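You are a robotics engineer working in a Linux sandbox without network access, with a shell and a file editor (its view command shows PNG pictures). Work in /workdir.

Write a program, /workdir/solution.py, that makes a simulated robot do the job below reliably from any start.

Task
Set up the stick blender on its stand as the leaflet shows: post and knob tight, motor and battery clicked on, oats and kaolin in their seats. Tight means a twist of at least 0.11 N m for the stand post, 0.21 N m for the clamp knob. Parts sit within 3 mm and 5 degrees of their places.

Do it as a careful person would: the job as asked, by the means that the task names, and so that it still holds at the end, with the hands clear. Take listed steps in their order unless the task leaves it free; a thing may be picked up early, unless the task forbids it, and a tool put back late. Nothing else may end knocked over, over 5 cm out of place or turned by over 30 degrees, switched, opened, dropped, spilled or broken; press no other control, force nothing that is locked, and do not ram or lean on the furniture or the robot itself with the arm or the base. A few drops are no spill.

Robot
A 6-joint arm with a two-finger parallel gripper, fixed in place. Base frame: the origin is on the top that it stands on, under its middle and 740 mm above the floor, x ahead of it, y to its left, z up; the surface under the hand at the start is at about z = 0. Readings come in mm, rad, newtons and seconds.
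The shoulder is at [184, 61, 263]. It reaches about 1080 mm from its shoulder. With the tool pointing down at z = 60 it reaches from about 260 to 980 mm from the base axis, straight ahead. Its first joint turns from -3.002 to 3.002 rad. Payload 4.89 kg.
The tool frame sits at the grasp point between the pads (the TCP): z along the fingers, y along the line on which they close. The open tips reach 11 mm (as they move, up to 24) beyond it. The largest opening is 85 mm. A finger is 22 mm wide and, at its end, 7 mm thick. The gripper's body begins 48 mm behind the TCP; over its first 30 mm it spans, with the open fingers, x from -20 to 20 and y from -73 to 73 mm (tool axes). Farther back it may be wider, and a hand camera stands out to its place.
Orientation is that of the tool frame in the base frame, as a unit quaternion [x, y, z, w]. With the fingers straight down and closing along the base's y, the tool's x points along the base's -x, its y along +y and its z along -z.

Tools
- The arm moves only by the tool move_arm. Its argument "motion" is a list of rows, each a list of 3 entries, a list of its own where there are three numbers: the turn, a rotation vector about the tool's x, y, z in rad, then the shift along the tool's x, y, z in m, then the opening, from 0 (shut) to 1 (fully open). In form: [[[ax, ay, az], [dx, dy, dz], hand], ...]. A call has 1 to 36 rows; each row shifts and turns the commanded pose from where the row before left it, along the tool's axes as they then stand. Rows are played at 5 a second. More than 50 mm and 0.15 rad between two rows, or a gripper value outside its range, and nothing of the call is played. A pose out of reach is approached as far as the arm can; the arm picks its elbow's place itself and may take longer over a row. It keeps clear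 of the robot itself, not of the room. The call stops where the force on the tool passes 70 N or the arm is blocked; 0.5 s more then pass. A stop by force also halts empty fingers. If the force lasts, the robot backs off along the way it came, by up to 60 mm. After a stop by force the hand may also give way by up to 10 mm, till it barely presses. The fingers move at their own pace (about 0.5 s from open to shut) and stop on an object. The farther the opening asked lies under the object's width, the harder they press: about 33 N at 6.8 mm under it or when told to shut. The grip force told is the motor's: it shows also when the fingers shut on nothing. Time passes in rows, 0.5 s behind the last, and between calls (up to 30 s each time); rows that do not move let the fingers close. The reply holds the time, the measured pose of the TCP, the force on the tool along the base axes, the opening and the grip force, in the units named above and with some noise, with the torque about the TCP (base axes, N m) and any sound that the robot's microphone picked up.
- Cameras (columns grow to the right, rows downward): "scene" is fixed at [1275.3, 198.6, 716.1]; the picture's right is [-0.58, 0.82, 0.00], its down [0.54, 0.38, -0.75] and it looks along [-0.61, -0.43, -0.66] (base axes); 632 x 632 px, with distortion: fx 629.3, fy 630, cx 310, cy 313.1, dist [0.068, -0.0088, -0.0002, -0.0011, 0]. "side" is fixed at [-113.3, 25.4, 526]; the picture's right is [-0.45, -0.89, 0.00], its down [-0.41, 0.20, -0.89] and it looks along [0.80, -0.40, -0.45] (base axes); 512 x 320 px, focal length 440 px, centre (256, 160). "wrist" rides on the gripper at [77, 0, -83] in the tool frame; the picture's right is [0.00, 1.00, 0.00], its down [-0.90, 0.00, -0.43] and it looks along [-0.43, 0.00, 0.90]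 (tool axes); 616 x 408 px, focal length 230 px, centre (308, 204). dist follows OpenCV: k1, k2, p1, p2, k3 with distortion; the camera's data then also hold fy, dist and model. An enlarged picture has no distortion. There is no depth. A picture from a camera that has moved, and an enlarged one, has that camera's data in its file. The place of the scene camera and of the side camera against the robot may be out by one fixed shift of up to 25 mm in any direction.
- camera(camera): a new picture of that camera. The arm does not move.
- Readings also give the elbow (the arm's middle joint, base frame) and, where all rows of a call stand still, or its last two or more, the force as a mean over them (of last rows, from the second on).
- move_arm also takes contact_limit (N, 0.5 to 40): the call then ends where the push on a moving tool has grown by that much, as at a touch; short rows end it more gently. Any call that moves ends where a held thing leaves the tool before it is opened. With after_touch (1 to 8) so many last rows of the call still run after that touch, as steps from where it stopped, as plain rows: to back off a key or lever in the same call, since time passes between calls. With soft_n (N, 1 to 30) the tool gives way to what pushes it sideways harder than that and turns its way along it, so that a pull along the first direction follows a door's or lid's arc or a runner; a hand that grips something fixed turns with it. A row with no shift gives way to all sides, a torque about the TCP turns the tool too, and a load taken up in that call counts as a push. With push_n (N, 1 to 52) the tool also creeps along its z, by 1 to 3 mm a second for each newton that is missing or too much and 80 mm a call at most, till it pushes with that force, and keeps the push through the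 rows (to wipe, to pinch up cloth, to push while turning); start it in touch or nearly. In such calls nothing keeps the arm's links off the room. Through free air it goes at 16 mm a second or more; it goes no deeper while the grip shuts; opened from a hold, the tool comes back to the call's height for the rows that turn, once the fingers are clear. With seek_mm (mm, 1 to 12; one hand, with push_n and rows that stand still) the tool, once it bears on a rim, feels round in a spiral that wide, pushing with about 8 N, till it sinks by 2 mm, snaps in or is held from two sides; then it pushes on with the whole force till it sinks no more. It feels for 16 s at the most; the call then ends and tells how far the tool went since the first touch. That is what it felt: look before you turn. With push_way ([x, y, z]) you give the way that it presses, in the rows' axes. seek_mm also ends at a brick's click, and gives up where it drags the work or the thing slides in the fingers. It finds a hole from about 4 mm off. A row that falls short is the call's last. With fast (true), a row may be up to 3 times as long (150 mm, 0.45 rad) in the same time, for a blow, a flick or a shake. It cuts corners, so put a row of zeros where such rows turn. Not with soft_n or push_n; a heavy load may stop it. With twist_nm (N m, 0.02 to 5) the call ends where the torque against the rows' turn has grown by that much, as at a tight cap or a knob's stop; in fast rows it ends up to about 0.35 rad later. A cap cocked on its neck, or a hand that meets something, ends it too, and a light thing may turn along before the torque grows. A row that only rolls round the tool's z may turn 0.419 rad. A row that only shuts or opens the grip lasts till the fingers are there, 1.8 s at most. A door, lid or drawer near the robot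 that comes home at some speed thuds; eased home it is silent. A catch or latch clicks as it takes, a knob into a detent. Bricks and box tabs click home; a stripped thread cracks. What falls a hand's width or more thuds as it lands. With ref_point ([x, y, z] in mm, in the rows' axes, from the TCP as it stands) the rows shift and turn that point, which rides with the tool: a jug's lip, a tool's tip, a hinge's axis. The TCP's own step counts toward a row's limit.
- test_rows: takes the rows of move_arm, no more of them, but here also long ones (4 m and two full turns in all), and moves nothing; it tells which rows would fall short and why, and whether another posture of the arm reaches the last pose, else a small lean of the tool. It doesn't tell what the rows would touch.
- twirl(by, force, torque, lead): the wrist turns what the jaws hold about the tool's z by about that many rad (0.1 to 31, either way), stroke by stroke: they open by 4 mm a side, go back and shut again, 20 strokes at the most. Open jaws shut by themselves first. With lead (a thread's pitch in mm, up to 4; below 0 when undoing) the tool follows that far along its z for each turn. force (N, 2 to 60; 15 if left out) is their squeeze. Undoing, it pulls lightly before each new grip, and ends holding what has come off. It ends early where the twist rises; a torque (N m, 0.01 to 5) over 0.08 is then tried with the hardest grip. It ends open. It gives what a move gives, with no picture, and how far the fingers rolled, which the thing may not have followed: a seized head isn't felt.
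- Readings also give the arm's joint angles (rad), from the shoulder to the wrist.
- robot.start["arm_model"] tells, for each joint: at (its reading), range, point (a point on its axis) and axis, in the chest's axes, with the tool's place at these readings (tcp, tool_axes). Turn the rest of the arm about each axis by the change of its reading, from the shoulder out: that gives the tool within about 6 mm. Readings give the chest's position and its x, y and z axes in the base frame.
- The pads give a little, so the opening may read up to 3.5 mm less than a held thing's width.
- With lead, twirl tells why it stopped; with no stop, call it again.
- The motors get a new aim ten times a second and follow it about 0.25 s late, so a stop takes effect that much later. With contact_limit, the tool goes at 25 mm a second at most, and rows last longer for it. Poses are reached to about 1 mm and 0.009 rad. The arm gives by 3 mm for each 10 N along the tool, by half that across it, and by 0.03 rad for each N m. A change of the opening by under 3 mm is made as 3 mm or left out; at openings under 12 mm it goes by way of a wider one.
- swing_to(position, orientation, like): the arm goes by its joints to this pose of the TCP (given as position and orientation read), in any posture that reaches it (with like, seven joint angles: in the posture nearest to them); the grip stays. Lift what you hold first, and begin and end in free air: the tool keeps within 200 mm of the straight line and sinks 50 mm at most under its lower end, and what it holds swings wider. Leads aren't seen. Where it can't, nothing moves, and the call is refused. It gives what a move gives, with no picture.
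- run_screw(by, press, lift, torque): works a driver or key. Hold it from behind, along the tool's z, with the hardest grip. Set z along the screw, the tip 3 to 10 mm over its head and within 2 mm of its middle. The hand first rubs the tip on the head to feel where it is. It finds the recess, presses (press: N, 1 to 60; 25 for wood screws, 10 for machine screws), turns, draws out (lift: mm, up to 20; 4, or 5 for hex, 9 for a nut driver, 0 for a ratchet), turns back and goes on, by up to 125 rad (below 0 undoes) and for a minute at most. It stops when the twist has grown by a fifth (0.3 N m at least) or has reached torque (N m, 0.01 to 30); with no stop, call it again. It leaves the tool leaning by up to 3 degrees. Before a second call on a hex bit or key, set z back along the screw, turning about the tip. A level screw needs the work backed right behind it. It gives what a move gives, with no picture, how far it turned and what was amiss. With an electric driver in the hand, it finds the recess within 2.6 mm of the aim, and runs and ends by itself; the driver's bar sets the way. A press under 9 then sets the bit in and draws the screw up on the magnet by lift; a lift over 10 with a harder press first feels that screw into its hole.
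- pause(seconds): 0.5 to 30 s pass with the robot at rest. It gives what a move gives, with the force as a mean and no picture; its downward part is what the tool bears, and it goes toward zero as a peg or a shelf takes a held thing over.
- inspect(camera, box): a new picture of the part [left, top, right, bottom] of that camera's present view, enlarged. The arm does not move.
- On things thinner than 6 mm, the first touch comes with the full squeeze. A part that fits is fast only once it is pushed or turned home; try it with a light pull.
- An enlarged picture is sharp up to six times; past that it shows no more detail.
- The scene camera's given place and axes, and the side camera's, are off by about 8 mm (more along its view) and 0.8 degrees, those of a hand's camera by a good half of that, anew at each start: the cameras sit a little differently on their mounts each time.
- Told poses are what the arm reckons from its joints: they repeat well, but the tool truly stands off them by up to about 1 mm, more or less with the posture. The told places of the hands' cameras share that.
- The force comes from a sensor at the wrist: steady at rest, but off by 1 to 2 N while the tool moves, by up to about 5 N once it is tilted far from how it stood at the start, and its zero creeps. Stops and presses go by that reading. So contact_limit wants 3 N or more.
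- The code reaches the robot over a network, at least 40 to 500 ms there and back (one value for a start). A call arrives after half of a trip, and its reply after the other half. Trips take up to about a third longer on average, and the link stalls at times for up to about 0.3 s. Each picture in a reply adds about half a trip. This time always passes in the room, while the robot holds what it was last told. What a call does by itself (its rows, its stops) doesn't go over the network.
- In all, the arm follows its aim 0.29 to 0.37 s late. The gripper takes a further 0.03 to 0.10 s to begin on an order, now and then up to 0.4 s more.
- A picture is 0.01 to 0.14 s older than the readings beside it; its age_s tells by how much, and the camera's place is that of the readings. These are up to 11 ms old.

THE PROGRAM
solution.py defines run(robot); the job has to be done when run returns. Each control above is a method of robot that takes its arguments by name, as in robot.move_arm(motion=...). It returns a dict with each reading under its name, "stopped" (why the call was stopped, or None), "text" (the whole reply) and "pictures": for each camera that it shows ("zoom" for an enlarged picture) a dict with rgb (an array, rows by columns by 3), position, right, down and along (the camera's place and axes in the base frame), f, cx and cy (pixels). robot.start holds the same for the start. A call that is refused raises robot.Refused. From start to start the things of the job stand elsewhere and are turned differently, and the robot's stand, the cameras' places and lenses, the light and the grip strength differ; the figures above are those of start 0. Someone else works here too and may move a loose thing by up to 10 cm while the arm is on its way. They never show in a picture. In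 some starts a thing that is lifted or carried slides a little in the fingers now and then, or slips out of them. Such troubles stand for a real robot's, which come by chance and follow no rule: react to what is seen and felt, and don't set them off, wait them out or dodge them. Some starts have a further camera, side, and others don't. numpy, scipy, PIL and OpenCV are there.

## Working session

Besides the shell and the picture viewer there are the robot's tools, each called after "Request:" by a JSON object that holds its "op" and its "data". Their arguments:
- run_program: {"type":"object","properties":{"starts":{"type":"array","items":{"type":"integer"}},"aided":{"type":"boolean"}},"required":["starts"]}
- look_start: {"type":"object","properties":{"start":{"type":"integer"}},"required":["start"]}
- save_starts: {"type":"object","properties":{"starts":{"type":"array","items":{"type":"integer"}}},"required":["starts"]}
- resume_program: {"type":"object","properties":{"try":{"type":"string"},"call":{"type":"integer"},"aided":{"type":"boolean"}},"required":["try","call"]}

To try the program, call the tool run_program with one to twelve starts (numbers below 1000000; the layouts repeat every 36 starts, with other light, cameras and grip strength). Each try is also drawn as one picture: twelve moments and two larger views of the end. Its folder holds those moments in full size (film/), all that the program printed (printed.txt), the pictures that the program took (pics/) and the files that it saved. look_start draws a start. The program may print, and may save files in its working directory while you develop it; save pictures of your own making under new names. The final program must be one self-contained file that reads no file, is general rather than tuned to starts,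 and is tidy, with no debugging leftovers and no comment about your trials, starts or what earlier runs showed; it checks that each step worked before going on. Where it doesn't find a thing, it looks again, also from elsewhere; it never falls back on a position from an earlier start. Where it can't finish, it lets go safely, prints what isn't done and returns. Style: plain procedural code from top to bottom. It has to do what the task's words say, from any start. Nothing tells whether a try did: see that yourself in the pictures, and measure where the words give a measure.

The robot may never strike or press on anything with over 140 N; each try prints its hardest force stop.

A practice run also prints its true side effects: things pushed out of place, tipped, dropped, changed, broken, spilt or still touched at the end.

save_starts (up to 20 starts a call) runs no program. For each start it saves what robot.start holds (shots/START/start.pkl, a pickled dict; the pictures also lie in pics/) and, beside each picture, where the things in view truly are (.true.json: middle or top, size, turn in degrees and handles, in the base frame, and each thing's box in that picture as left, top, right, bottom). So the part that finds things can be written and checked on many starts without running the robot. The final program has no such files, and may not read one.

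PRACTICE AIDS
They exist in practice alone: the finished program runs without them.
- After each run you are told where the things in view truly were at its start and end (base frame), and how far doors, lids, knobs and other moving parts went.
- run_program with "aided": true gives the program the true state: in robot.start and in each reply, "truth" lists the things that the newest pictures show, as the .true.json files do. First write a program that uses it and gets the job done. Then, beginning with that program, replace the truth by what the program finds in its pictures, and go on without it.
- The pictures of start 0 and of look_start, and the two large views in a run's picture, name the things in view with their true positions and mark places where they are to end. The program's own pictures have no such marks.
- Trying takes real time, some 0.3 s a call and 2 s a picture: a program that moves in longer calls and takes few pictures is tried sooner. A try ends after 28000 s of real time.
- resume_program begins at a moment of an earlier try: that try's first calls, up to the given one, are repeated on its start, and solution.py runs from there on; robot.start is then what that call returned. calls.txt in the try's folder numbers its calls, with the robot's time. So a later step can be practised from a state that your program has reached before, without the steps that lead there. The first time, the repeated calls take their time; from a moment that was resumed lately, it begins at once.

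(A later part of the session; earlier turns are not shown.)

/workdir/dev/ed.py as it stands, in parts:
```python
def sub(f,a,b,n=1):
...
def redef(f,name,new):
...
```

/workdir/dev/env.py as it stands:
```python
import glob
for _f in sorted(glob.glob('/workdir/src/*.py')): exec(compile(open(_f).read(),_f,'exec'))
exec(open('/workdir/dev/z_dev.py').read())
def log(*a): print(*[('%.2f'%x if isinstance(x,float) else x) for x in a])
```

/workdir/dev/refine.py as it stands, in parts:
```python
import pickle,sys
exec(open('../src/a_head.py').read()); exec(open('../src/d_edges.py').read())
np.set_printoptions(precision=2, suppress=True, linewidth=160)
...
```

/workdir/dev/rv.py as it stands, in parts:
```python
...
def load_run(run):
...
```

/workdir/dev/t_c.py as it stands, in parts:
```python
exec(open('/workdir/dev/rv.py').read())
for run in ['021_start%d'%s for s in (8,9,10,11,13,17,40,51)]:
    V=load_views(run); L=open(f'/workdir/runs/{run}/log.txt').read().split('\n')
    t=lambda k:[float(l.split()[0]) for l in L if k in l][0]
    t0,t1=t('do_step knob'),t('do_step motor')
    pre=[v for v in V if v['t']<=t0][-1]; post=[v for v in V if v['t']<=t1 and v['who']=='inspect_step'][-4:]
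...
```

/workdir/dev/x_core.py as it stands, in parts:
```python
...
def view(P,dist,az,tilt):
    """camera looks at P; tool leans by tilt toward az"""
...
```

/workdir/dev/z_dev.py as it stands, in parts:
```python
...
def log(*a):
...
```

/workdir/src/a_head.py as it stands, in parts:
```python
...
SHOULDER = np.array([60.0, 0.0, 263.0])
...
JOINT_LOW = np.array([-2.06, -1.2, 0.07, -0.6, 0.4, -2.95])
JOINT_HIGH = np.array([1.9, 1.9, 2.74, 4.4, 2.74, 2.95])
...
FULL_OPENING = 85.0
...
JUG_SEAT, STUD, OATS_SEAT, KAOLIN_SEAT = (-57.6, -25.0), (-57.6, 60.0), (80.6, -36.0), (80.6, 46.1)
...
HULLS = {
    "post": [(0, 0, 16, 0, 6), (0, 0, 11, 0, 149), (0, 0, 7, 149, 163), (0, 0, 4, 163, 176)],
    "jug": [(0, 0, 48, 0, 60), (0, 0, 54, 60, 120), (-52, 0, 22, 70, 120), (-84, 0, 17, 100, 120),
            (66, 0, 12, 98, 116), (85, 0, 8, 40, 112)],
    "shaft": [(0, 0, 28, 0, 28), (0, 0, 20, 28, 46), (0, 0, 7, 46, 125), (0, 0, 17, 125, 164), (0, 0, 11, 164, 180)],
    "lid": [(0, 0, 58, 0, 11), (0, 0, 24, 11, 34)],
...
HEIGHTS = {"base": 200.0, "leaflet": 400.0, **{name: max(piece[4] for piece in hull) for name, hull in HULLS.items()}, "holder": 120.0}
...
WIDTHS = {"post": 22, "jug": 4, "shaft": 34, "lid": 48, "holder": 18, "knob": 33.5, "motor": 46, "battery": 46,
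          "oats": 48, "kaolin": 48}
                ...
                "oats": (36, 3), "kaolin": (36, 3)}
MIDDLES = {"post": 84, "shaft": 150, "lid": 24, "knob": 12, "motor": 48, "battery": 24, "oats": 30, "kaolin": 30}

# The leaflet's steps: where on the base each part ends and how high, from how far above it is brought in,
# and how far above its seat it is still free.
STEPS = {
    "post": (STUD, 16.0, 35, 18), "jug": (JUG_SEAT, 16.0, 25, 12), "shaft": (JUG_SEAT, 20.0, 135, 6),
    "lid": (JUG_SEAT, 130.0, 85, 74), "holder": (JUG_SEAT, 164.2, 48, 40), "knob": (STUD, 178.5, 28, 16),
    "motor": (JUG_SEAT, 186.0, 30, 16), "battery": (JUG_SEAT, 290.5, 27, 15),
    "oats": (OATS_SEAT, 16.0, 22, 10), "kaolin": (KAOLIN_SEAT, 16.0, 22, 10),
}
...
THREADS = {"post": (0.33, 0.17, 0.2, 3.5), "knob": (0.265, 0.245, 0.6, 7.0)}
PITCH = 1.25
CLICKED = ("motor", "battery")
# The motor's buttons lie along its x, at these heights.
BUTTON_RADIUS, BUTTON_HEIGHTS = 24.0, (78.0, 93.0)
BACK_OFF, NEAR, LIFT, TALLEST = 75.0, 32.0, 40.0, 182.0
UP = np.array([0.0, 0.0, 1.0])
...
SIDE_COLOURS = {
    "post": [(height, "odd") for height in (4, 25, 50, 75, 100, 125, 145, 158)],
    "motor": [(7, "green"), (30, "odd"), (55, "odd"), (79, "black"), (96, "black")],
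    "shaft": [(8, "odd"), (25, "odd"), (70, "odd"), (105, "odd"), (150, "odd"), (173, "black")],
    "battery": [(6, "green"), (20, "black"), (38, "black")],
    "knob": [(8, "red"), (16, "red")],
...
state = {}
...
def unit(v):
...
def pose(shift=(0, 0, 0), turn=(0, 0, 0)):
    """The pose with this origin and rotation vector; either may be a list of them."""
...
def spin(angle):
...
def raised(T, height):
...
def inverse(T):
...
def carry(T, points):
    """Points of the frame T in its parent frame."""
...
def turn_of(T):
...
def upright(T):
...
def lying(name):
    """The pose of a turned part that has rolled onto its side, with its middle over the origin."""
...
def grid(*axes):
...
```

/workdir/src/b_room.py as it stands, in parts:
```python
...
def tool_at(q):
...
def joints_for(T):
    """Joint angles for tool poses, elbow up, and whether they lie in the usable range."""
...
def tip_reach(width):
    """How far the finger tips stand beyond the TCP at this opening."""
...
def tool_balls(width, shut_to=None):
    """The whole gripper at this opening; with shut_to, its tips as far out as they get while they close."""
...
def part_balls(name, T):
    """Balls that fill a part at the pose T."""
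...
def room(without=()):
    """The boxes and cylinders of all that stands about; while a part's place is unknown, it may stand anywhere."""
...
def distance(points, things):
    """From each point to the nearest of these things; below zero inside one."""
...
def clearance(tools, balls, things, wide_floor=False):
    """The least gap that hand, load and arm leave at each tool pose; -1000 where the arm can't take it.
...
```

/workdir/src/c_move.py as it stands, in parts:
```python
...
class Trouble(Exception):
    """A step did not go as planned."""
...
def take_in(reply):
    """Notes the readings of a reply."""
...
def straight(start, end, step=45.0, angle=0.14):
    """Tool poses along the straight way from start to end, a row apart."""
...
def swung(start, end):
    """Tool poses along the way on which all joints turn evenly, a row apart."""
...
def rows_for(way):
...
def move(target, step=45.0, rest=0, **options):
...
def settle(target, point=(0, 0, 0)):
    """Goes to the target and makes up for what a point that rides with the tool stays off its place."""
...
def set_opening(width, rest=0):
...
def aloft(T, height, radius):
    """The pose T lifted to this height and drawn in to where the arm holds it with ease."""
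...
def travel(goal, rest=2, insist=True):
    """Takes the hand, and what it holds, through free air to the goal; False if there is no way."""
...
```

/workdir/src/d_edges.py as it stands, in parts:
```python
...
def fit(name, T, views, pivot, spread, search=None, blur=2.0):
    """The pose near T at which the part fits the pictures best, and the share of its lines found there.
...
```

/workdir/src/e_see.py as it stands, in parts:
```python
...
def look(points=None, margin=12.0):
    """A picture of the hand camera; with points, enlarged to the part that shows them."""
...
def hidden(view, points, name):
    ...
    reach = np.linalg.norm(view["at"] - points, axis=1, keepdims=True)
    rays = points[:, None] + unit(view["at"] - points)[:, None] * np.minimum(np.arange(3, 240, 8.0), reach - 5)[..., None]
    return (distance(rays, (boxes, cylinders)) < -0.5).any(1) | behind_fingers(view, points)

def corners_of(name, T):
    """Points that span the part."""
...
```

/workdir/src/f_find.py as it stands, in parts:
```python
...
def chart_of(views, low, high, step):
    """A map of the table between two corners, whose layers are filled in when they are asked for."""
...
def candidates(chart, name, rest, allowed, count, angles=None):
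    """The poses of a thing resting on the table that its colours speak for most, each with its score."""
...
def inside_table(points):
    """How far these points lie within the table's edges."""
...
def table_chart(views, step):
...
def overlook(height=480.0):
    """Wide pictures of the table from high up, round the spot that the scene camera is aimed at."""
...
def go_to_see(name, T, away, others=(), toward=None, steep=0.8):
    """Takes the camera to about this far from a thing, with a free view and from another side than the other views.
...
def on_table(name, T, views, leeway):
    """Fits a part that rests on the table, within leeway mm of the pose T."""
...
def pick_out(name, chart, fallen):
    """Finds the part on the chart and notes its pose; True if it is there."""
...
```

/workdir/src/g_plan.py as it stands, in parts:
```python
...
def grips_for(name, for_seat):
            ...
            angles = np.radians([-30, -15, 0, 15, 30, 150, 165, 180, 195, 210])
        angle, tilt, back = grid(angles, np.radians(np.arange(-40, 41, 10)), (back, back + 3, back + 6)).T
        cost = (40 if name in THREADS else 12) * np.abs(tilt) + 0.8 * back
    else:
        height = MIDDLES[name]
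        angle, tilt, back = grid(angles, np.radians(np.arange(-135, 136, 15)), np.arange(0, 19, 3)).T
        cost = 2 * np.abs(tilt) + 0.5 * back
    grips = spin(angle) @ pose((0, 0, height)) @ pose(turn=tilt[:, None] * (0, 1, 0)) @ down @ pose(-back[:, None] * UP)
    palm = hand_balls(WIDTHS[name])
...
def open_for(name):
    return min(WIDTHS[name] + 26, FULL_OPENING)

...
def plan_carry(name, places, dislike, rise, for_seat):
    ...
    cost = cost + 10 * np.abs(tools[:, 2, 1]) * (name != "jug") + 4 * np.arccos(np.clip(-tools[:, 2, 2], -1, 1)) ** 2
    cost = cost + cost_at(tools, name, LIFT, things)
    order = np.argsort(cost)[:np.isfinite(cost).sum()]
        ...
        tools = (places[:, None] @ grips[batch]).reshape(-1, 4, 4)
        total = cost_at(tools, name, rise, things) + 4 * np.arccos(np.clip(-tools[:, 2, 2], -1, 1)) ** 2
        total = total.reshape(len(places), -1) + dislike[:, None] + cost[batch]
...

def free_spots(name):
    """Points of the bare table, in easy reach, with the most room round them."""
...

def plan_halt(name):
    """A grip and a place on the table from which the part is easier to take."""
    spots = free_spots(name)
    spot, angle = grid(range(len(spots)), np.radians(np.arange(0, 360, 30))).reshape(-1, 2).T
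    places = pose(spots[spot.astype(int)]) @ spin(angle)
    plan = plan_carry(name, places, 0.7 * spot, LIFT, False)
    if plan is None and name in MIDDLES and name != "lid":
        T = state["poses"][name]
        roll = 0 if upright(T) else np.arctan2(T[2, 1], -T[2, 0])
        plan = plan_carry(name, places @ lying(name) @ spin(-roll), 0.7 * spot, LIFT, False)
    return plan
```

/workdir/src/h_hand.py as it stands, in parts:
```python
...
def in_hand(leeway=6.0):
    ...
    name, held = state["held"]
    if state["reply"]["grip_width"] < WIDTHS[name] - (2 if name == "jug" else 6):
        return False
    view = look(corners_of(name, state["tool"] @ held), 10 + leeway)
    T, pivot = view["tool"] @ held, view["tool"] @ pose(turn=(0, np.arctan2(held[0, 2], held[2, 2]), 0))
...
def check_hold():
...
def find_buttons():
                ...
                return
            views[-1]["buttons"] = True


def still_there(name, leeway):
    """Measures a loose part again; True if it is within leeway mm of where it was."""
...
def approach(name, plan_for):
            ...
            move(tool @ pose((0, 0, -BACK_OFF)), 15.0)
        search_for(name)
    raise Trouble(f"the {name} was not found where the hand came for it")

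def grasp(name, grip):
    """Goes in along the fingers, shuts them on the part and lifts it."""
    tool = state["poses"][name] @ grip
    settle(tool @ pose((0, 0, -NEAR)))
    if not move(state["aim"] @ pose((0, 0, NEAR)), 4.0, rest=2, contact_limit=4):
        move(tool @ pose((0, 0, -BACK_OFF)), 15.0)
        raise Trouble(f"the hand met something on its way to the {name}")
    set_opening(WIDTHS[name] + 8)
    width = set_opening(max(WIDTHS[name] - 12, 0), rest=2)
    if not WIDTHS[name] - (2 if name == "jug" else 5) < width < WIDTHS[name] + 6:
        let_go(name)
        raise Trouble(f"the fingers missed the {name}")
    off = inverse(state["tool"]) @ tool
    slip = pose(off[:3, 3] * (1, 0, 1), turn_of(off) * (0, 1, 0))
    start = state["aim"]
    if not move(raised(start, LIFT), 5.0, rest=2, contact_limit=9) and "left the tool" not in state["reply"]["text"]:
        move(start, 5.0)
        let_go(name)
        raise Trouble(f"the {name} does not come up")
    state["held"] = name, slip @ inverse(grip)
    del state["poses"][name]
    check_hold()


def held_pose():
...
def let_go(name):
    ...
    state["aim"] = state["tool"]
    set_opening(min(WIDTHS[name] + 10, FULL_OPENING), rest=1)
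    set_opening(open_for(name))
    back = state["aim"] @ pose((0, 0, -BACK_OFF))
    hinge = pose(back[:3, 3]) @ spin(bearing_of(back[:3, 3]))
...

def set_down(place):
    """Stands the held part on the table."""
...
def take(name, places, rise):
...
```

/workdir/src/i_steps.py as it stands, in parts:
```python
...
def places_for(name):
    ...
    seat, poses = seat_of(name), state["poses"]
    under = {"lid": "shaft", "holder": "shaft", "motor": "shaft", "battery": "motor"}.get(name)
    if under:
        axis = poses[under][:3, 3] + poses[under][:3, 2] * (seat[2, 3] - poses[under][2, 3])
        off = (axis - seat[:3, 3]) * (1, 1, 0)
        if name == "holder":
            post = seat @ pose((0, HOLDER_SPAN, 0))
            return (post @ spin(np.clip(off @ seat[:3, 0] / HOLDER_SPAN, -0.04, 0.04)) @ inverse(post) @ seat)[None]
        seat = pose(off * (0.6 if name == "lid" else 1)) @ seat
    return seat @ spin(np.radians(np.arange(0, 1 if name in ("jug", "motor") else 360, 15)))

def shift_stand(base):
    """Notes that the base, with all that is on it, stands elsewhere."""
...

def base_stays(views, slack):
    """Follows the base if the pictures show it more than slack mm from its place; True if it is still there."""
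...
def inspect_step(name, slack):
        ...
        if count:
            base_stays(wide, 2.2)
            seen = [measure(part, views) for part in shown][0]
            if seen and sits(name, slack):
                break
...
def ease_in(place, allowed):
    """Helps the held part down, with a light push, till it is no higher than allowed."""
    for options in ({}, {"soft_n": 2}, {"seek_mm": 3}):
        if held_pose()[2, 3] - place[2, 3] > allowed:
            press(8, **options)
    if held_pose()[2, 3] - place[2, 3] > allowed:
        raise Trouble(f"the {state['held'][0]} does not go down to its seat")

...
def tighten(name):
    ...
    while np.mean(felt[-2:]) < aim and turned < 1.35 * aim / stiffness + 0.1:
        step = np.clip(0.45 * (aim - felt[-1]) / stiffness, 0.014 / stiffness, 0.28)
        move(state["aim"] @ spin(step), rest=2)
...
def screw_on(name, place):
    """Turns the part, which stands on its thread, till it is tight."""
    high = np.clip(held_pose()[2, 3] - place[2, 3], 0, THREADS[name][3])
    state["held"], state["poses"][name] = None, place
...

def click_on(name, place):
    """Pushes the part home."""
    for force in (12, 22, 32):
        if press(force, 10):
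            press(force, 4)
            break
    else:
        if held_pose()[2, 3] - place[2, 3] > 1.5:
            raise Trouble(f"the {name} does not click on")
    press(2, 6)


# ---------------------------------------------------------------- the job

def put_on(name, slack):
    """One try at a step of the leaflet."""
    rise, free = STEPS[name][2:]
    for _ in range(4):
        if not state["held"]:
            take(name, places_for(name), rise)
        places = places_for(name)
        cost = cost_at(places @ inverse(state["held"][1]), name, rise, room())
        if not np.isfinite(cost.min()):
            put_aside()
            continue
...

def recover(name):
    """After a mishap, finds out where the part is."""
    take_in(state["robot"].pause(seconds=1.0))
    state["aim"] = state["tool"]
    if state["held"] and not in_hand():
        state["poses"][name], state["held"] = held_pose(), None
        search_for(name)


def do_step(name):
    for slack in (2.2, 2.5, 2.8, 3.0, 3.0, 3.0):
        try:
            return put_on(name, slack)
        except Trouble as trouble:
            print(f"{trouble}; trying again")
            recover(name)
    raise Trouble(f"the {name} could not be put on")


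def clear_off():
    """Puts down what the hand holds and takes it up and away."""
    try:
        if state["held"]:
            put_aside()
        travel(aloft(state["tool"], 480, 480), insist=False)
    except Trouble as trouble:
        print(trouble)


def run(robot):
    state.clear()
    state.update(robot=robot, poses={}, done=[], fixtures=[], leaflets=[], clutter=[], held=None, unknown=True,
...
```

```bash
cd /workdir; cat > dev/t_d.py <<'E'
exec(open('/workdir/dev/rv.py').read())
import re
for run in ['021_start%d'%s for s in (8,9,11,13,17)]:
    load_run(run); L=open(f'/workdir/runs/{run}/log.txt').read().split('\n'); Bm=state['poses']['base']; print(run)
    on=False; out=[]
    for l in L:
        if 'do_step motor' in l: on=True
        if 'do_step oats' in l: on=False
        if on and 'PRESSED' in l:
            p=np.array(re.findall(r'\[([^\]]*)\]',l)[0].split(),float); out.append(re.findall(r'\((\d+)',l)[0]+'N:'+str((carry(inverse(Bm),[p])[0]-(*JUG_SEAT,0)).round(1)))
        if on and 'plan' in l and 'place' in l: z=np.array(re.findall(r'\[([^\]]*)\]',l)[-1].split(),float); last='tool '+str((z@Bm[:3,:3]).round(2))
        if on and 'HIGH' in l and float(l.split()[-1])>2: out.append('\n   '+l.split()[2]+' '+last)
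    print(re.sub(' +',' ',' '.join(out)).strip())
E
python3 dev/t_d.py
```

```text
021_start8
12N:[ -1.7 0.4 187.6] 22N:[ -2. 0.9 186.4] 22N:[ -2. 1.3 186.4] 2N:[ -1.4 0.1 186.7] 
 battery tool [ 0. 0. -1.] 12N:[ -2. 0.3 294.8] 22N:[ -2.5 0.6 291.3] 22N:[ -2.5 0.6 291.3] 2N:[ -2.3 0.3 291.5]
021_start9
motor tool [ 0. 0. -1.] 12N:[ 2.8 -0.8 187.3] 22N:[ 3. -0.7 186.4] 22N:[ 3. -0.7 186.4] 2N:[ 2.3 -0.2 186.7] 
 battery tool [ 0. 0. -1.] 12N:[ 2.6 0. 294.6] 22N:[ 2.7 -0.4 291.1] 22N:[ 2.6 -0.5 291.1] 2N:[ 1.9 -0.3 291.4]
021_start11
12N:[ 1.2 0.1 187.7] 22N:[ 1.2 0.7 186.3] 22N:[ 1.3 0.9 186.3] 2N:[ 1. 0. 186.6] 
 battery tool [ 0. 0. -1.] 12N:[ 1.1 0.6 294.9] 22N:[ 1. 1. 291.4] 22N:[ 1.1 1. 291.5] 2N:[ 0.8 0.6 291.7]
021_start13
12N:[ -0.1 -0.3 187.3] 22N:[ -0.6 -0.9 186.4] 22N:[ -0.6 -0.9 186.4] 2N:[ -0.1 -0.4 186.7] 
 battery tool [ 0. 0. -1.] 12N:[ -1. -0.7 294.6] 22N:[ -1.4 -0.2 291.3] 22N:[ -1.5 -0.3 291.3] 2N:[ -1.1 0.4 291.6]
021_start17
12N:[ -1.1 -0.2 187.5] 22N:[ -1.2 -0.7 187.1] 32N:[ -1.7 -1.3 183.7] 32N:[ -1.8 -1.3 182.4] 2N:[ -0.8 -0.8 182.8] 
 battery tool [ 0. 0. -1.] 12N:[ -1.2 0.3 294.6] 22N:[ -1.2 -0. 291. ] 22N:[ -1.2 -0. 291. ] 2N:[ -0.9 0.7 291.3]
```

```bash
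cd /workdir; grep -H BUTTONS runs/021_start*/log.txt | sed -E 's/ +/ /g; s/runs.021_//; s/.log.txt//'; awk '$1>=1290' runs/021_start10/log.txt | grep -vE "settle|SETTLE|in_hand" | sed -E 's/ +/ /g; s/F \[[^]]*\] T \[[^]]*\]//' | cut -c1-140 | sed -n '1,24p'
```

```text
start10:1347.7 BUTTONS 180.00 [ 479. -401. 58. 1. 0.]
start10:1380.2 BUTTONS 180.00 [ 479. -401. 58. 1. 0.]
start10:1410.2 BUTTONS 180.00 [ 479. -401. 58. 1. 0.]
start10:1444.2 BUTTONS 180.00 [ 479. -401. 58. 1. 0.]
start10:1477.9 BUTTONS 180.00 [ 479. -401. 58. 1. 0.]
start10:1516.8 BUTTONS 180.00 [ 479. -401. 58. 1. 0.]
start11:1381.2 BUTTONS 80.62 [ 519. -383. 58. 172. 0.]
start13:1334.4 BUTTONS 59.95 [680. -41. 58. 150. 0.]
start17:1288.5 BUTTONS 29.83 [ 681. -100. 58. 119. 0.]
start8:1404.7 BUTTONS 97.63 [ 800. -41. 58. -172. 0.]
start9:1365.1 BUTTONS -149.93 [720. -40. 58. -59. 0.]
1291.8 move<approach [ 758. -403.8 60. ]  w 72.50 
1291.8 fit on_table motor share 0.71 at [ 723.64 -355.66 23. ] moved [0.33 0.04 0. ] turn [-0. -0. -0.03]
1303.5 move<grasp [ 752.3 -396. 29. ]  w 72.50 
1305.5 set_opening<grasp [ 752.3 -396. 29. ]  w 54.50 
1307.8 set_opening<grasp [ 752.2 -395.9 29.1]  w 45.50 
1307.8 TRUTH motor [ 756. -403. 23. -55. 90.] -> [ 756. -403. 62. -134. 90.]
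1311.3 move<grasp [ 752.3 -396. 68.1]  w 45.50 
1322.5 travel<hover [ 485. -400.4 89.4]  w 45.50 
1326.2 move<lower [ 485. -400.4 89.4]  w 45.50 
1329.5 move<lower [ 485.2 -400.3 54.6]  w 45.50 
1340.9 move<lower [ 484.6 -400.1 50.6]  w 45.50 stopped in row 8: the force on the tool changed by as much as was asked; th 
1340.9 HIGH motor 0.74
1343.0 set_opening<let_go [ 484.7 -400.1 50.8]  w 56.00 
1344.9 set_opening<let_go [ 484.7 -400.1 50.8]  w 71.90 
1347.7 move<let_go [ 557. -399.7 70.1]  w 71.90 
1347.7 fit on_table motor share 0.71 at [ 480.22 -400.32 0. ] moved [ 0.22 -0.32 0. ] turn [0. 0. 0.]
1347.7 fit on_table motor share 0.71 at [ 480.21 -400.29 0. ] moved [-0. 0.03 0. ] turn [0. 0. 0.]
1347.7 fit on_table motor share 0.71 at [ 480.21 -400.33 0. ] moved [-0.01 -0.04 0. ] turn [0. 0. 0.]
1347.7 fit on_table motor share 0.70 at [ 480.21 -400.3 0. ] moved [0.01 0.03 0. ] turn [0. 0. 0.]
1347.7 fit on_table motor share 0.71 at [ 480.21 -400.31 0. ] moved [ 0. -0.02 0. ] turn [0. 0. 0.]
1347.7 fit on_table motor share 0.71 at [ 480.23 -400.3 0. ] moved [0.01 0.02 0. ] turn [0. 0. 0.]
1347.7 fit on_table motor share 0.71 at [ 480.21 -400.31 0. ] moved [-0.01 -0.01 0. ] turn [0. 0. 0.]
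1347.7 BUTTONS 180.00 [ 479. -401. 58. 1. 0.]
1347.7 plan motor pick [ 480. -400. 82.] [-0. 0. -1.] place [ 678.62 -202.12 268. ] [ 0. -0. -1.] 0.19
```

```bash
cd /workdir; cp -r src /tmp/src_021; cat > /tmp/e1.py <<'E'
exec(open('/workdir/dev/ed.py').read())
# ---- moving
redef('src/c_move.py','follow','''
def holding():
    """Whether the fingers still stand as wide as the part that they were shut on."""
    name = state["held"][0]
    return state["reply"]["grip_width"] > WIDTHS[name] - (2 if name == "jug" else 5)


def follow(way, rest=0, **options):
    """Plays the tool poses and then rests for some rows; True if the whole way was gone."""
    way = np.concatenate([way] + [way[-1:]] * rest)
    for first in range(0, len(way), 36):
        piece = way[first:first + 36]
        reply = take_in(state["robot"].move_arm(motion=rows_for(piece), **options))
        cut_short = bool(reply["stopped"]) or "out of reach" in reply["text"]
        state["aim"] = state["tool"] if cut_short or "push_n" in options else piece[-1]
        if state["held"] and ("left the tool" in reply["text"] or not holding()):
            raise Trouble(f"the {state['held'][0]} has left the fingers")
        if cut_short:
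            return False
    return True
''')
redef('src/c_move.py','route','''
def joined(stops, vias, later):
    """The way along straight lines through the stops, by the joints through the vias, and straight through the later stops."""
    middle = stops[-1:] + vias + later[:1]
    return np.concatenate([straight(a, b) for a, b in zip(stops, stops[1:])] + [swung(a, b) for a, b in zip(middle, middle[1:])]
                          + [straight(a, b) for a, b in zip(later, later[1:])])


def plain_ways(start, goal, height):
    """Ways that go up to about this height, across and down, the shortest first."""
    ways = [swung(start, goal)]
    for more, radius in ((20, 2000), (90, 2000), (170, 2000), (260, 2000), (40, 700), (150, 620), (270, 560)):
        for leave, arrive in itertools.product((0, 90), repeat=2):
            first, last = start @ pose((0, 0, -leave)), goal @ pose((0, 0, -arrive))
            stops = [start] + [first] * bool(leave) + [aloft(first, height + more, radius)]
            later = [aloft(last, height + more, radius)] + [last] * bool(arrive) + [goal]
            if joints_for(np.array(stops[1:] + later))[1].all():
                ways.append(joined(stops, [], later))
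    return sorted(ways, key=len)


def climb(T, height, balls, things):
    """Stops by which the hand gets as near as it can to this height: back along the tool, then up."""
    least, exits = min(clearance(T[None], balls, things)[0] - 2, 8), []
    for back in (0, 45, 90):
        first = T @ pose((0, 0, -back))
        way = raised(first, np.linspace(0, max(height - first[2, 3], 0), 16))
        count = np.cumprod((clearance(way, balls, things) > least) & (joints_for(way)[0][:, 2] > 0.15)).sum()
        exits.append([T, first, way[count - 1]] if count else [T])
    return max(exits, key=lambda stops: stops[-1][2, 3] - 0.2 * np.linalg.norm(stops[-1][:2, 3] - T[:2, 3]))


def detours(start, goal, height, balls, things):
    """Ways through a posture high over the table, the shortest first."""
    stops, later = climb(start, height, balls, things), climb(goal, height, balls, things)[::-1]
    first, last = joints_for(np.array([stops[-1], later[0]]))[0]
    chance = np.random.default_rng(0)
    q = first + chance.uniform(0, 1, (600, 6)) * (last - first) + chance.normal(0, 0.4, (600, 6))
    vias = tool_at(q)
    keep = (clearance(vias, balls, things) > 40) & (vias[:, 2, 3] > height) & (np.abs(joints_for(vias)[0] - q).max(1) < 1e-3)
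    length = np.linalg.norm(q - first, axis=1) + np.linalg.norm(q - last, axis=1)
    yield joined(stops, [], later)
    for via in vias[keep][np.argsort(length[keep])[:40]]:
        yield joined(stops, [via], later)


def route(start, goal, balls, things):
    """A way through free air from start to goal, over the top of all that may have been moved; or None."""
    ends = clearance(np.array([start, goal]), balls, things)
    height = TALLEST + max((T[2, 3] - carry(T, balls[:, :3])[:, 2] + balls[:, 3]).max() for T in (start, goal))
    best, best_margin = None, -1e9
    for ways, enough in ((plain_ways(start, goal, height), 0), (detours(start, goal, height + 20, balls, things), -15)):
        for way in ways if best_margin < -15 else ():
            whole = np.concatenate([[start], way])
            if np.abs(np.diff(joints_for(whole)[0], axis=0)).max() > 0.6:
                continue
            dense = np.stack([(2 * whole[:-1] + whole[1:]) / 3, (whole[:-1] + 2 * whole[1:]) / 3, whole[1:]], 1).reshape(-1, 4, 4)
            dense[:, :3, :3] = Rotation.from_matrix(dense[:, :3, :3]).as_matrix()
            gaps = clearance(dense, balls, things)
            gone, left = (np.linalg.norm(dense[:, :3, 3] - T[:3, 3], axis=1) for T in (start, goal))
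            least = np.minimum(np.minimum(ends[0] - 2 + 0.1 * gone, ends[1] - 2 + 0.1 * left), 8)
            wanted = np.minimum(np.minimum(ends[0] - 2 + 0.3 * gone, ends[1] - 2 + 0.3 * left), 35)
            between = np.min([np.linalg.norm(dense[:, :2, 3] - T[:2, 3], axis=1) for T in (start, goal)], 0) > 60
            low = (carry(dense[between], balls[:, :3])[..., 2] - balls[:, 3] < TALLEST).any()
            margin = min((gaps - wanted).min(), 0) - 6 * low
            if (gaps >= np.maximum(least, -200)).all() and margin > best_margin:
                best, best_margin = way, margin
            if best_margin >= enough:
                break
    return best
''')
# ---- seeing
sub('src/e_see.py','''    rays = points[:, None] + unit(view["at"] - points)[:, None] * np.minimum(np.arange(3, 240, 8.0), reach - 5)[..., None]
''','''    along = np.minimum(np.arange(3, 240, 8.0), reach - 5)
    if view.get("held") and view["held"][0] != name:
        along = np.hstack([along, np.maximum(reach - np.arange(60, 300, 8.0), 3)])
    rays = points[:, None] + unit(view["at"] - points)[:, None] * along[..., None]
''')
# ---- planning
sub('src/g_plan.py','''        angle, tilt, back = grid(angles, np.radians(np.arange(-40, 41, 10)), (back, back + 3, back + 6)).T
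''','''        angle, tilt, back, aside = grid(angles, np.radians(np.arange(-40, 41, 10)), (back, back + 3, back + 6), [0]).T
''')
sub('src/g_plan.py','''        angle, tilt, back = grid(angles, np.radians(np.arange(-135, 136, 15)), np.arange(0, 19, 3)).T
        cost = 2 * np.abs(tilt) + 0.5 * back
    grips = spin(angle) @ pose((0, 0, height)) @''','''        angle, tilt, back, aside = grid(angles, np.radians(np.arange(-135, 136, 15)), np.arange(0, 19, 3), ASIDE.get(name, [0])).T
        cost = 2 * np.abs(tilt) + 0.5 * back + 0.2 * np.abs(aside)
    grips = raised(spin(angle), height + aside) @''')
sub('src/a_head.py','''"oats": 30, "kaolin": 30}
''','''"oats": 30, "kaolin": 30}
# How far from its middle a long part may be held to be set down elsewhere.
ASIDE = {"post": (-40, 0, 40), "motor": (-18, 0, 8)}
''')
sub('src/g_plan.py','return min(WIDTHS[name] + 26, FULL_OPENING)','return WIDTHS[name] + 15')
redef('src/g_plan.py','cost_at','''
def cost_at(tools, name, rise, things, spare=0.0):
    """How unwelcome it is to take or leave the part at these tool poses; infinite where it can't be done with spare mm to spare."""
    balls = tool_balls(open_for(name), WIDTHS[name])
    cost = np.zeros(len(tools))
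    for back, height, least in ((0, 0, -1.0), (BACK_OFF, 0, 2.0), (0, rise, 2.0), (BACK_OFF / 3, 0, 0.0),
                                (2 * BACK_OFF / 3, 0, 1.0), (0, rise / 2, 0.0)):
        left = np.isfinite(cost)
        there = raised(tools[left] @ pose((0, 0, -back)), height)
        gaps = clearance(there, balls, things, wide_floor=True)
        q = joints_for(there)[0]
        play = np.minimum(q - JOINT_LOW, JOINT_HIGH - q)
        strain = np.maximum((0.1, 0.1, 0.4, 0.2, 0.3, 0.55) - play, 0) @ (12, 12, 12, 8, 8, 4) + 0.05 * np.abs(q[:, 5])
        doable = (gaps > least + spare) & (play > spare * np.array([0.004, 0.01, 0.05, 0.02, 0.02, 0.02])).all(1)
        cost[left] += np.where(doable, 0.25 * np.maximum(14 - gaps, 0) + 0.6 * np.maximum(6 - gaps, 0) + strain, np.inf)
    return cost
''')
sub('src/g_plan.py','cost = cost + cost_at(tools, name, LIFT, things)','cost = cost + cost_at(tools, name, LIFT, things, 2.0)')
sub('src/g_plan.py','total = cost_at(tools, name, rise, things) + 4','total = cost_at(tools, name, rise, things, 2.0) + 4')
redef('src/g_plan.py','free_spots','''
def free_places(name, T):
    """Places to stand the part, which is at T, on the bare table in easy reach, and how unwelcome each is."""
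    spots = np.c_[grid(np.arange(-900, 901, 20), np.arange(-900, 901, 20)), np.zeros(91 * 91)]
    away = np.linalg.norm(spots[:, :2] - SHOULDER[:2], axis=1)
    inside = inside_table(spots)
    keep = (away > 420) & (away < 800) & (inside > 80) & (np.linalg.norm(spots - state["poses"]["base"][:3, 3], axis=1) < 600)
    spots, away, inside = spots[keep], away[keep], inside[keep]
    things = room(without=(name, "unknown"))
    gaps = np.minimum(distance(spots + 15 * UP, things), distance(spots + 120 * UP, things) - 30)
    girth = max(np.hypot(x, y) + radius for x, y, radius, *_ in HULLS[name])
    score = np.minimum(gaps - girth, 90) - 0.15 * np.abs(away - 620) + 0.3 * np.minimum(inside, 190) - 1000 * (gaps < girth + 15)
    score -= 0.08 * np.linalg.norm(spots[:, :2] - T[:2, 3], axis=1)
    chosen = []
    while len(chosen) < 6 and score.max() > -500:
        chosen.append(spots[score.argmax()])
        score[np.linalg.norm(spots - chosen[-1], axis=1) < 80] = -1000
    rank, angle = grid(range(len(chosen)), np.radians(np.arange(0, 360, 30))).reshape(-1, 2).T
    return pose(np.reshape(chosen, (-1, 3))[rank.astype(int)]) @ spin(angle), 0.7 * rank
''')
redef('src/g_plan.py','plan_halt','''
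def plan_halt(name):
    """A grip and a place on the table from which the part is easier to take."""
    T = state["poses"][name]
    places, dislike = free_places(name, T)
    plan = plan_carry(name, places, dislike, LIFT, False)
    if plan is None and name in SIDE_COLOURS:
        roll = 0 if upright(T) else np.arctan2(T[2, 1], -T[2, 0])
        plan = plan_carry(name, places @ lying(name) @ spin(-roll), dislike, LIFT, False)
    return plan
''')
# ---- hand
sub('src/h_hand.py','''    if state["reply"]["grip_width"] < WIDTHS[name] - (2 if name == "jug" else 6):
        return False
''','''    if not holding():
        return False
''')
sub('src/h_hand.py','''            views[-1]["buttons"] = True
''','''            views[-1]["buttons"] = True
    if toward is None:
        raise Trouble("the motor's buttons are not to be seen")
''')
redef('src/h_hand.py','grasp','''
def grasp(name, grip):
    """Goes in along the fingers, shuts them on the part and lifts it."""
    tool = state["poses"][name] @ grip
    settle(tool @ pose((0, 0, -NEAR)))
    if not move(state["aim"] @ pose((0, 0, NEAR)), 4.0, rest=2, contact_limit=4):
        move(tool @ pose((0, 0, -BACK_OFF)), 15.0)
        raise Trouble(f"the hand met something on its way to the {name}")
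    set_opening(WIDTHS[name] + 8)
    width = set_opening(max(WIDTHS[name] - 12, 0), rest=2)
    if not WIDTHS[name] - (2 if name == "jug" else 5) < width < WIDTHS[name] + 6:
        let_go(name)
        search_for(name)
        raise Trouble(f"the fingers missed the {name}")
    off = inverse(state["tool"]) @ tool
    state["held"] = name, pose(off[:3, 3] * (1, 0, 1), turn_of(off) * (0, 1, 0)) @ inverse(grip)
    del state["poses"][name]
    start = state["aim"]
    if not move(raised(start, LIFT), 5.0, rest=2, contact_limit=9):
        move(start, 5.0)
        let_go(name)
        raise Trouble(f"the {name} does not come up")
    check_hold()
''')
sub('src/h_hand.py','''    set_opening(min(WIDTHS[name] + 10, FULL_OPENING), rest=1)
    set_opening(open_for(name))
''','''    set_opening(open_for(name), rest=2)
''')
redef('src/h_hand.py','lower','''
def height_over(place):
    return held_pose()[2, 3] - place[2, 3]


def lower(place, rise, free=6.0, expected=0.0):
    """Takes the held part down till it touches, which should be about expected mm over its place."""
    tool = place @ inverse(state["held"][1])
    move(raised(tool, rise))
    if move(raised(tool, free), 4.0, contact_limit=4):
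        settle(raised(tool, free), state["held"][1][:3, 3])
        left = free if free < 20 else 6
        if free < 20 or move(raised(state["aim"], left - free), 2.0, contact_limit=4):
            move(raised(state["aim"], -9 - left), 1.0, contact_limit=4)
    if abs(height_over(place) - expected) > 2.5:
        in_hand()
    if height_over(place) < -5:
        move(raised(tool, rise), 5.0)
        raise Trouble(f"the {state['held'][0]} finds nothing to stand on")
''')
redef('src/h_hand.py','set_down','''
def set_down(preferred=None):
    """Stands the held part on the table, at the preferred place if there is a way to it."""
    name, held = state["held"]
    places, dislike = free_places(name, held_pose())
    cost = cost_at(places @ inverse(held), name, LIFT, room(without=("unknown",))) + dislike
    choice = list(places[np.argsort(cost)[:min(np.isfinite(cost).sum(), 12)]])
    for place in choice if preferred is None else [preferred] + choice:
        if travel(raised(place, LIFT) @ inverse(held), rest=3, insist=False):
            check_hold()
            lower(place, LIFT)
            if height_over(place) > 4:
                move(raised(state["aim"], LIFT), 10.0)
                raise Trouble(f"the {name} met something on its way to the table")
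            let_go(name)
            state["poses"][name] = place
            return
    raise Trouble(f"there is no room to put the {name} down")


def put_down_anyhow():
    """Lowers what the hand holds, as it hangs, onto a free spot till it touches, and lets go."""
    name = state["held"][0]
    balls = part_balls(name, held_pose())
    lowest = (balls[:, 2] - balls[:, 3]).min()
    for place in free_places(name, held_pose())[0][::12]:
        shift = (place[:3, 3] - balls[:, :3].mean(0)) * (1, 1, 0) + (70 - lowest) * UP
        if travel(pose(shift) @ state["tool"], insist=False):
            break
    move(raised(state["tool"], -state["tool"][2, 3]), 3.0, contact_limit=4)
    let_go(name)
''')
# ---- steps
redef('src/i_steps.py','base_stays','''
def shifted(name, T):
    """How far a point of the thing is, at the most, from where it was."""
    return np.linalg.norm(corners_of(name, T) - corners_of(name, state["poses"][name]), axis=1).max()


def stand_stays(name):
    """Whether a picture shows the base, or else what the held part goes onto, where it was."""
    for other in ["base"] + [UNDER[name] for _ in range(name in UNDER)]:
        T = state["poses"][other]
        T, share = on_table(other, T, [look(corners_of(other, T))], 6)
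        if share > 0.35:
            return shifted(other, T) < 3
    return False


def follow_base(views):
    """Measures the base in these pictures, or else in new ones, and follows it if it has moved."""
    base = state["poses"]["base"]
    T, share = on_table("base", base, views, 6) if views else (base, 0)
    if share < 0.35:
        views = []
        for _ in range(3):
            go_to_see("base", base, 430, views)
            views.append(look())
        chart = chart_of(views, base[:2, 3] - 330, base[:2, 3] + 330, 4.0)
        guesses = [base] + [T for _, T in candidates(chart, "base", np.eye(4), inside_table(chart["cells"]) > 20, 3)]
        T, share = max((on_table("base", guess, views, 16) for guess in guesses), key=lambda result: result[1])
        T, share = on_table("base", T, [look(corners_of("base", T))] + views, 4)
        if share < 0.28:
            raise Trouble("the base is not to be found")
    if shifted("base", T) > 2.2:
        for name in state["done"]:
            state["poses"][name] = T @ inverse(base) @ state["poses"][name]
        state["poses"]["base"] = T
''')
redef('src/i_steps.py','shift_stand','')
sub('src/i_steps.py','''    under = {"lid": "shaft", "holder": "shaft", "motor": "shaft", "battery": "motor"}.get(name)
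    if under:
        axis = poses[under][:3, 3] + poses[under][:3, 2] * (seat[2, 3] - poses[under][2, 3])
        off = (axis - seat[:3, 3]) * (1, 1, 0)
''','''    if name in UNDER:
        under = poses[UNDER[name]]
        off = 0.7 * (under[:3, 3] + under[:3, 2] * (seat[2, 3] - under[2, 3]) - seat[:3, 3]) * (1, 1, 0)
''')
sub('src/i_steps.py','seat = pose(off * (0.6 if name == "lid" else 1)) @ seat','seat = pose(off) @ seat')
sub('src/a_head.py','''CLICKED = ("motor", "battery")
''','''# Parts that click on, and how high over their seats they rest before that.
CLICKED = {"motor": 9.0, "battery": 6.0}
UNDER = {"lid": "shaft", "holder": "shaft", "motor": "shaft", "battery": "motor"}
''')
redef('src/i_steps.py','measure','''
def measure(name, views, leaning=0.015):
    """Measures a part on the stand anew; True if the pictures show it."""
    T = state["poses"][name]
    steps, turns = np.linspace(-3, 3, 5), name in ("jug", "holder")
    T, share = fit(name, T, views, T @ pose((0, 0, HEIGHTS[name] / 2 * (name != "holder"))), (2, 2, 2, leaning, leaning, 0.06 * turns),
                   grid(steps, steps, steps, [0], [0], steps / 30 if turns else [0]), blur=1.5)
    if share > 0.25:
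        state["poses"][name] = T
    return share > 0.25
''')
sub('src/i_steps.py','''            base_stays(wide, 2.2)
            seen = [measure(part, views) for part in shown][0]
''','''            follow_base(wide)
            seen = measure(name, views)
            for part in shown[1:]:
                measure(part, views, leaning=0)
''')
sub('src/i_steps.py','''        if held_pose()[2, 3] - place[2, 3] > allowed:
            press(8, **options)
    if held_pose()[2, 3] - place[2, 3] > allowed:
''','''        if height_over(place) > allowed:
            press(8, **options)
    if height_over(place) > allowed:
''')
sub('src/i_steps.py','0.014 / stiffness, 0.28)','0.014 / stiffness, 0.06 / stiffness)')
sub('src/i_steps.py','np.clip(held_pose()[2, 3] - place[2, 3], 0,','np.clip(height_over(place), 0,')
redef('src/i_steps.py','click_on','''
def click_on(name, place):
    """Pushes the part home: in the grip, and with the finger tips on its top if it has not clicked by then."""
    for force in (12, 22, 28):
        clicked = press(force, 10)
        if clicked:
            press(force, 4)
            break
    press(2, 6)
    let_go(name)
    if clicked:
        return
    tips = pose(place[:3, 3] + HEIGHTS[name] * UP) @ pose(turn=turn_of(state["tool"])) @ pose((0, 0, -tip_reach(0)))
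    set_opening(0, rest=2)
    travel(raised(tips, 25))
    settle(raised(tips, 25))
    move(raised(state["aim"], -30), 1.5, contact_limit=4)
    clicked = press(20, 8) | press(34, 10)
    press(2, 6)
    high = state["tool"][2, 3] - tips[2, 3]
    move(raised(state["tool"], 30), 10.0)
    if not clicked and not -5 < high < 2.5:
        raise Trouble(f"the {name} does not click on")
''')
redef('src/i_steps.py','put_on','''
def bring(name):
    """Takes the part and brings it over its seat; gives its pose there."""
    rise, looked = STEPS[name][2], False
    for _ in range(5):
        if not state["held"]:
            take(name, places_for(name), rise)
        places = places_for(name)
        cost = cost_at(places @ inverse(state["held"][1]), name, rise, room())
        for place in places[np.argsort(cost)[:min(np.isfinite(cost).sum(), 6)]]:
            if travel(raised(place, rise) @ inverse(state["held"][1]), rest=3, insist=False):
                check_hold()
                if looked or stand_stays(name):
                    return place
                follow_base([])
                looked = True
                break
        else:
            set_down()
    raise Trouble(f"there is no way to put the {name} on")


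def put_on(name, slack):
    """One try at a step of the leaflet."""
    rise, free = STEPS[name][2:]
    fastened = name in THREADS or name in CLICKED
    resting = THREADS[name][3] if name in THREADS else CLICKED.get(name, 0.0)
    place = bring(name)
    lower(place, rise, free, resting)
    if not ease_in(place, resting + 2.0):
        move(raised(place, rise) @ inverse(state["held"][1]), 5.0)
        if not stand_stays(name):
            follow_base([])
        raise Trouble(f"the {name} does not go down to its seat")
    if name in CLICKED:
        click_on(name, place)
    else:
        if name in THREADS:
            screw_on(name, place)
        let_go(name)
    state["poses"][name] = place
    if not inspect_step(name, slack):
        search_for(name)
        if not sits(name, 5.0 if fastened else slack):
            raise Trouble(f"the {name} did not stay in its place")
    if not fastened and not sits(name, slack):
        raise Trouble(f"the {name} does not sit in its place")
''')
sub('src/i_steps.py','''    """Helps the held part down, with a light push, till it is no higher than allowed."""''','''    """Helps the held part down with a light push; True if it is no higher than allowed then."""''')
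sub('src/i_steps.py','''    if height_over(place) > allowed:
        raise Trouble(f"the {state['held'][0]} does not go down to its seat")
''','''    return height_over(place) <= allowed
''')
redef('src/i_steps.py','put_aside','')
redef('src/h_hand.py','hover','')
redef('src/i_steps.py','recover','''
def recover(name):
    """After a mishap, finds out where the part is; True if it has come to sit in its place by itself."""
    take_in(state["robot"].pause(seconds=1.0))
    state["aim"] = state["tool"]
    if state["held"] and in_hand() or not state["held"] and name in state["poses"]:
        return False
    if state["held"] and holding():
        put_down_anyhow()
    elif state["held"]:
        let_go(name)
    search_for(name)
    return name not in THREADS and name not in CLICKED and sits(name, 2.2)
''')
redef('src/i_steps.py','do_step','''
def do_step(name):
    for count, slack in enumerate((2.2, 2.5, 2.8, 3.0, 3.0, 3.0, 3.0)):
        try:
            if not (count and recover(name)):
                put_on(name, slack)
            return
        except Trouble as trouble:
            print(f"{trouble}; trying again")
    raise Trouble(f"the {name} could not be put on")
''')
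redef('src/i_steps.py','clear_off','''
def clear_off():
    """Puts down what the hand holds and takes it up and away."""
    for way_down in (set_down, put_down_anyhow, lambda: let_go(state["held"][0])):
        try:
            if state["held"]:
                way_down()
            travel(aloft(state["tool"], 480, 480), insist=False)
            return
        except (Trouble, state["robot"].Refused) as trouble:
            print(trouble)
''')
# ---- search at the seat
redef('src/f_find.py','search_for','''
def at_seat(name):
    """Looks for a part that may have come to rest on or just over its seat, and notes its pose; True if it is there."""
    seat, views = seat_of(name), []
    for _ in range(3):
        go_to_see(name, seat, 280, views)
        views.append(look(corners_of(name, seat), 25))
    steps, turns = np.linspace(-1, 1, 5), name in ("jug", "holder")
    pivot = seat @ pose((0, 0, HEIGHTS[name] / 2 * (name != "holder")))
    search = grid(8 * steps, 8 * steps, np.arange(0, 21, 4), 0.16 * steps[::2], 0.16 * steps[::2], 0.15 * steps[::2] if turns else [0])
    T, share = max(fit(name, seat, views, pivot, (6, 6, 10, 0.08, 0.08, 0.15 * turns), search, blur=3.0),
                   fit(name, seat, views, pivot, (2, 2, 2, 0.015, 0.015, 0.06 * turns), blur=1.5), key=lambda result: result[1])
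    if share > (0.3 if name == "jug" else 0.42):
        state["poses"][name] = T
    return name in state["poses"]


def search_for(name):
    """Looks for a part that is not where it was: first round that place, then all over the table."""
    last = state["poses"].pop(name, None)
    state["unknown"] = True
    set_opening(FULL_OPENING if state["tool"][2, 3] > 120 else open_for(name))
    try:
        if last is not None:
            last, views = pose(last[:3, 3] * (1, 1, 0)), []
            if np.linalg.norm(last[:2, 3] - seat_of(name)[:2, 3]) < 45 and at_seat(name):
                return
            for _ in range(3):
                go_to_see(name, last, 430, views)
                views.append(look())
            if pick_out(name, chart_of(views, last[:2, 3] - 330, last[:2, 3] + 330, 3.0), True):
                return
        for height in (480, 400):
            if pick_out(name, table_chart(overlook(height), 4.0), True):
                return
    finally:
        state["unknown"] = False
    raise Trouble(f"the {name} is not to be found")
''')
E
python3 /tmp/e1.py && grep -n "base_stays\|put_aside\|hover\|free_spots" src/*.py; cat dev/env.py dev/build.sh
```

```text
import glob
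for _f in sorted(glob.glob('/workdir/src/*.py')): exec(compile(open(_f).read(),_f,'exec'))
exec(open('/workdir/dev/z_dev.py').read())
def log(*a): print(*[('%.2f'%x if isinstance(x,float) else x) for x in a])
#!/bin/bash
cd /workdir; cat src/*.py "${@/#/dev/}" > solution.py; python3 -m py_compile solution.py
```

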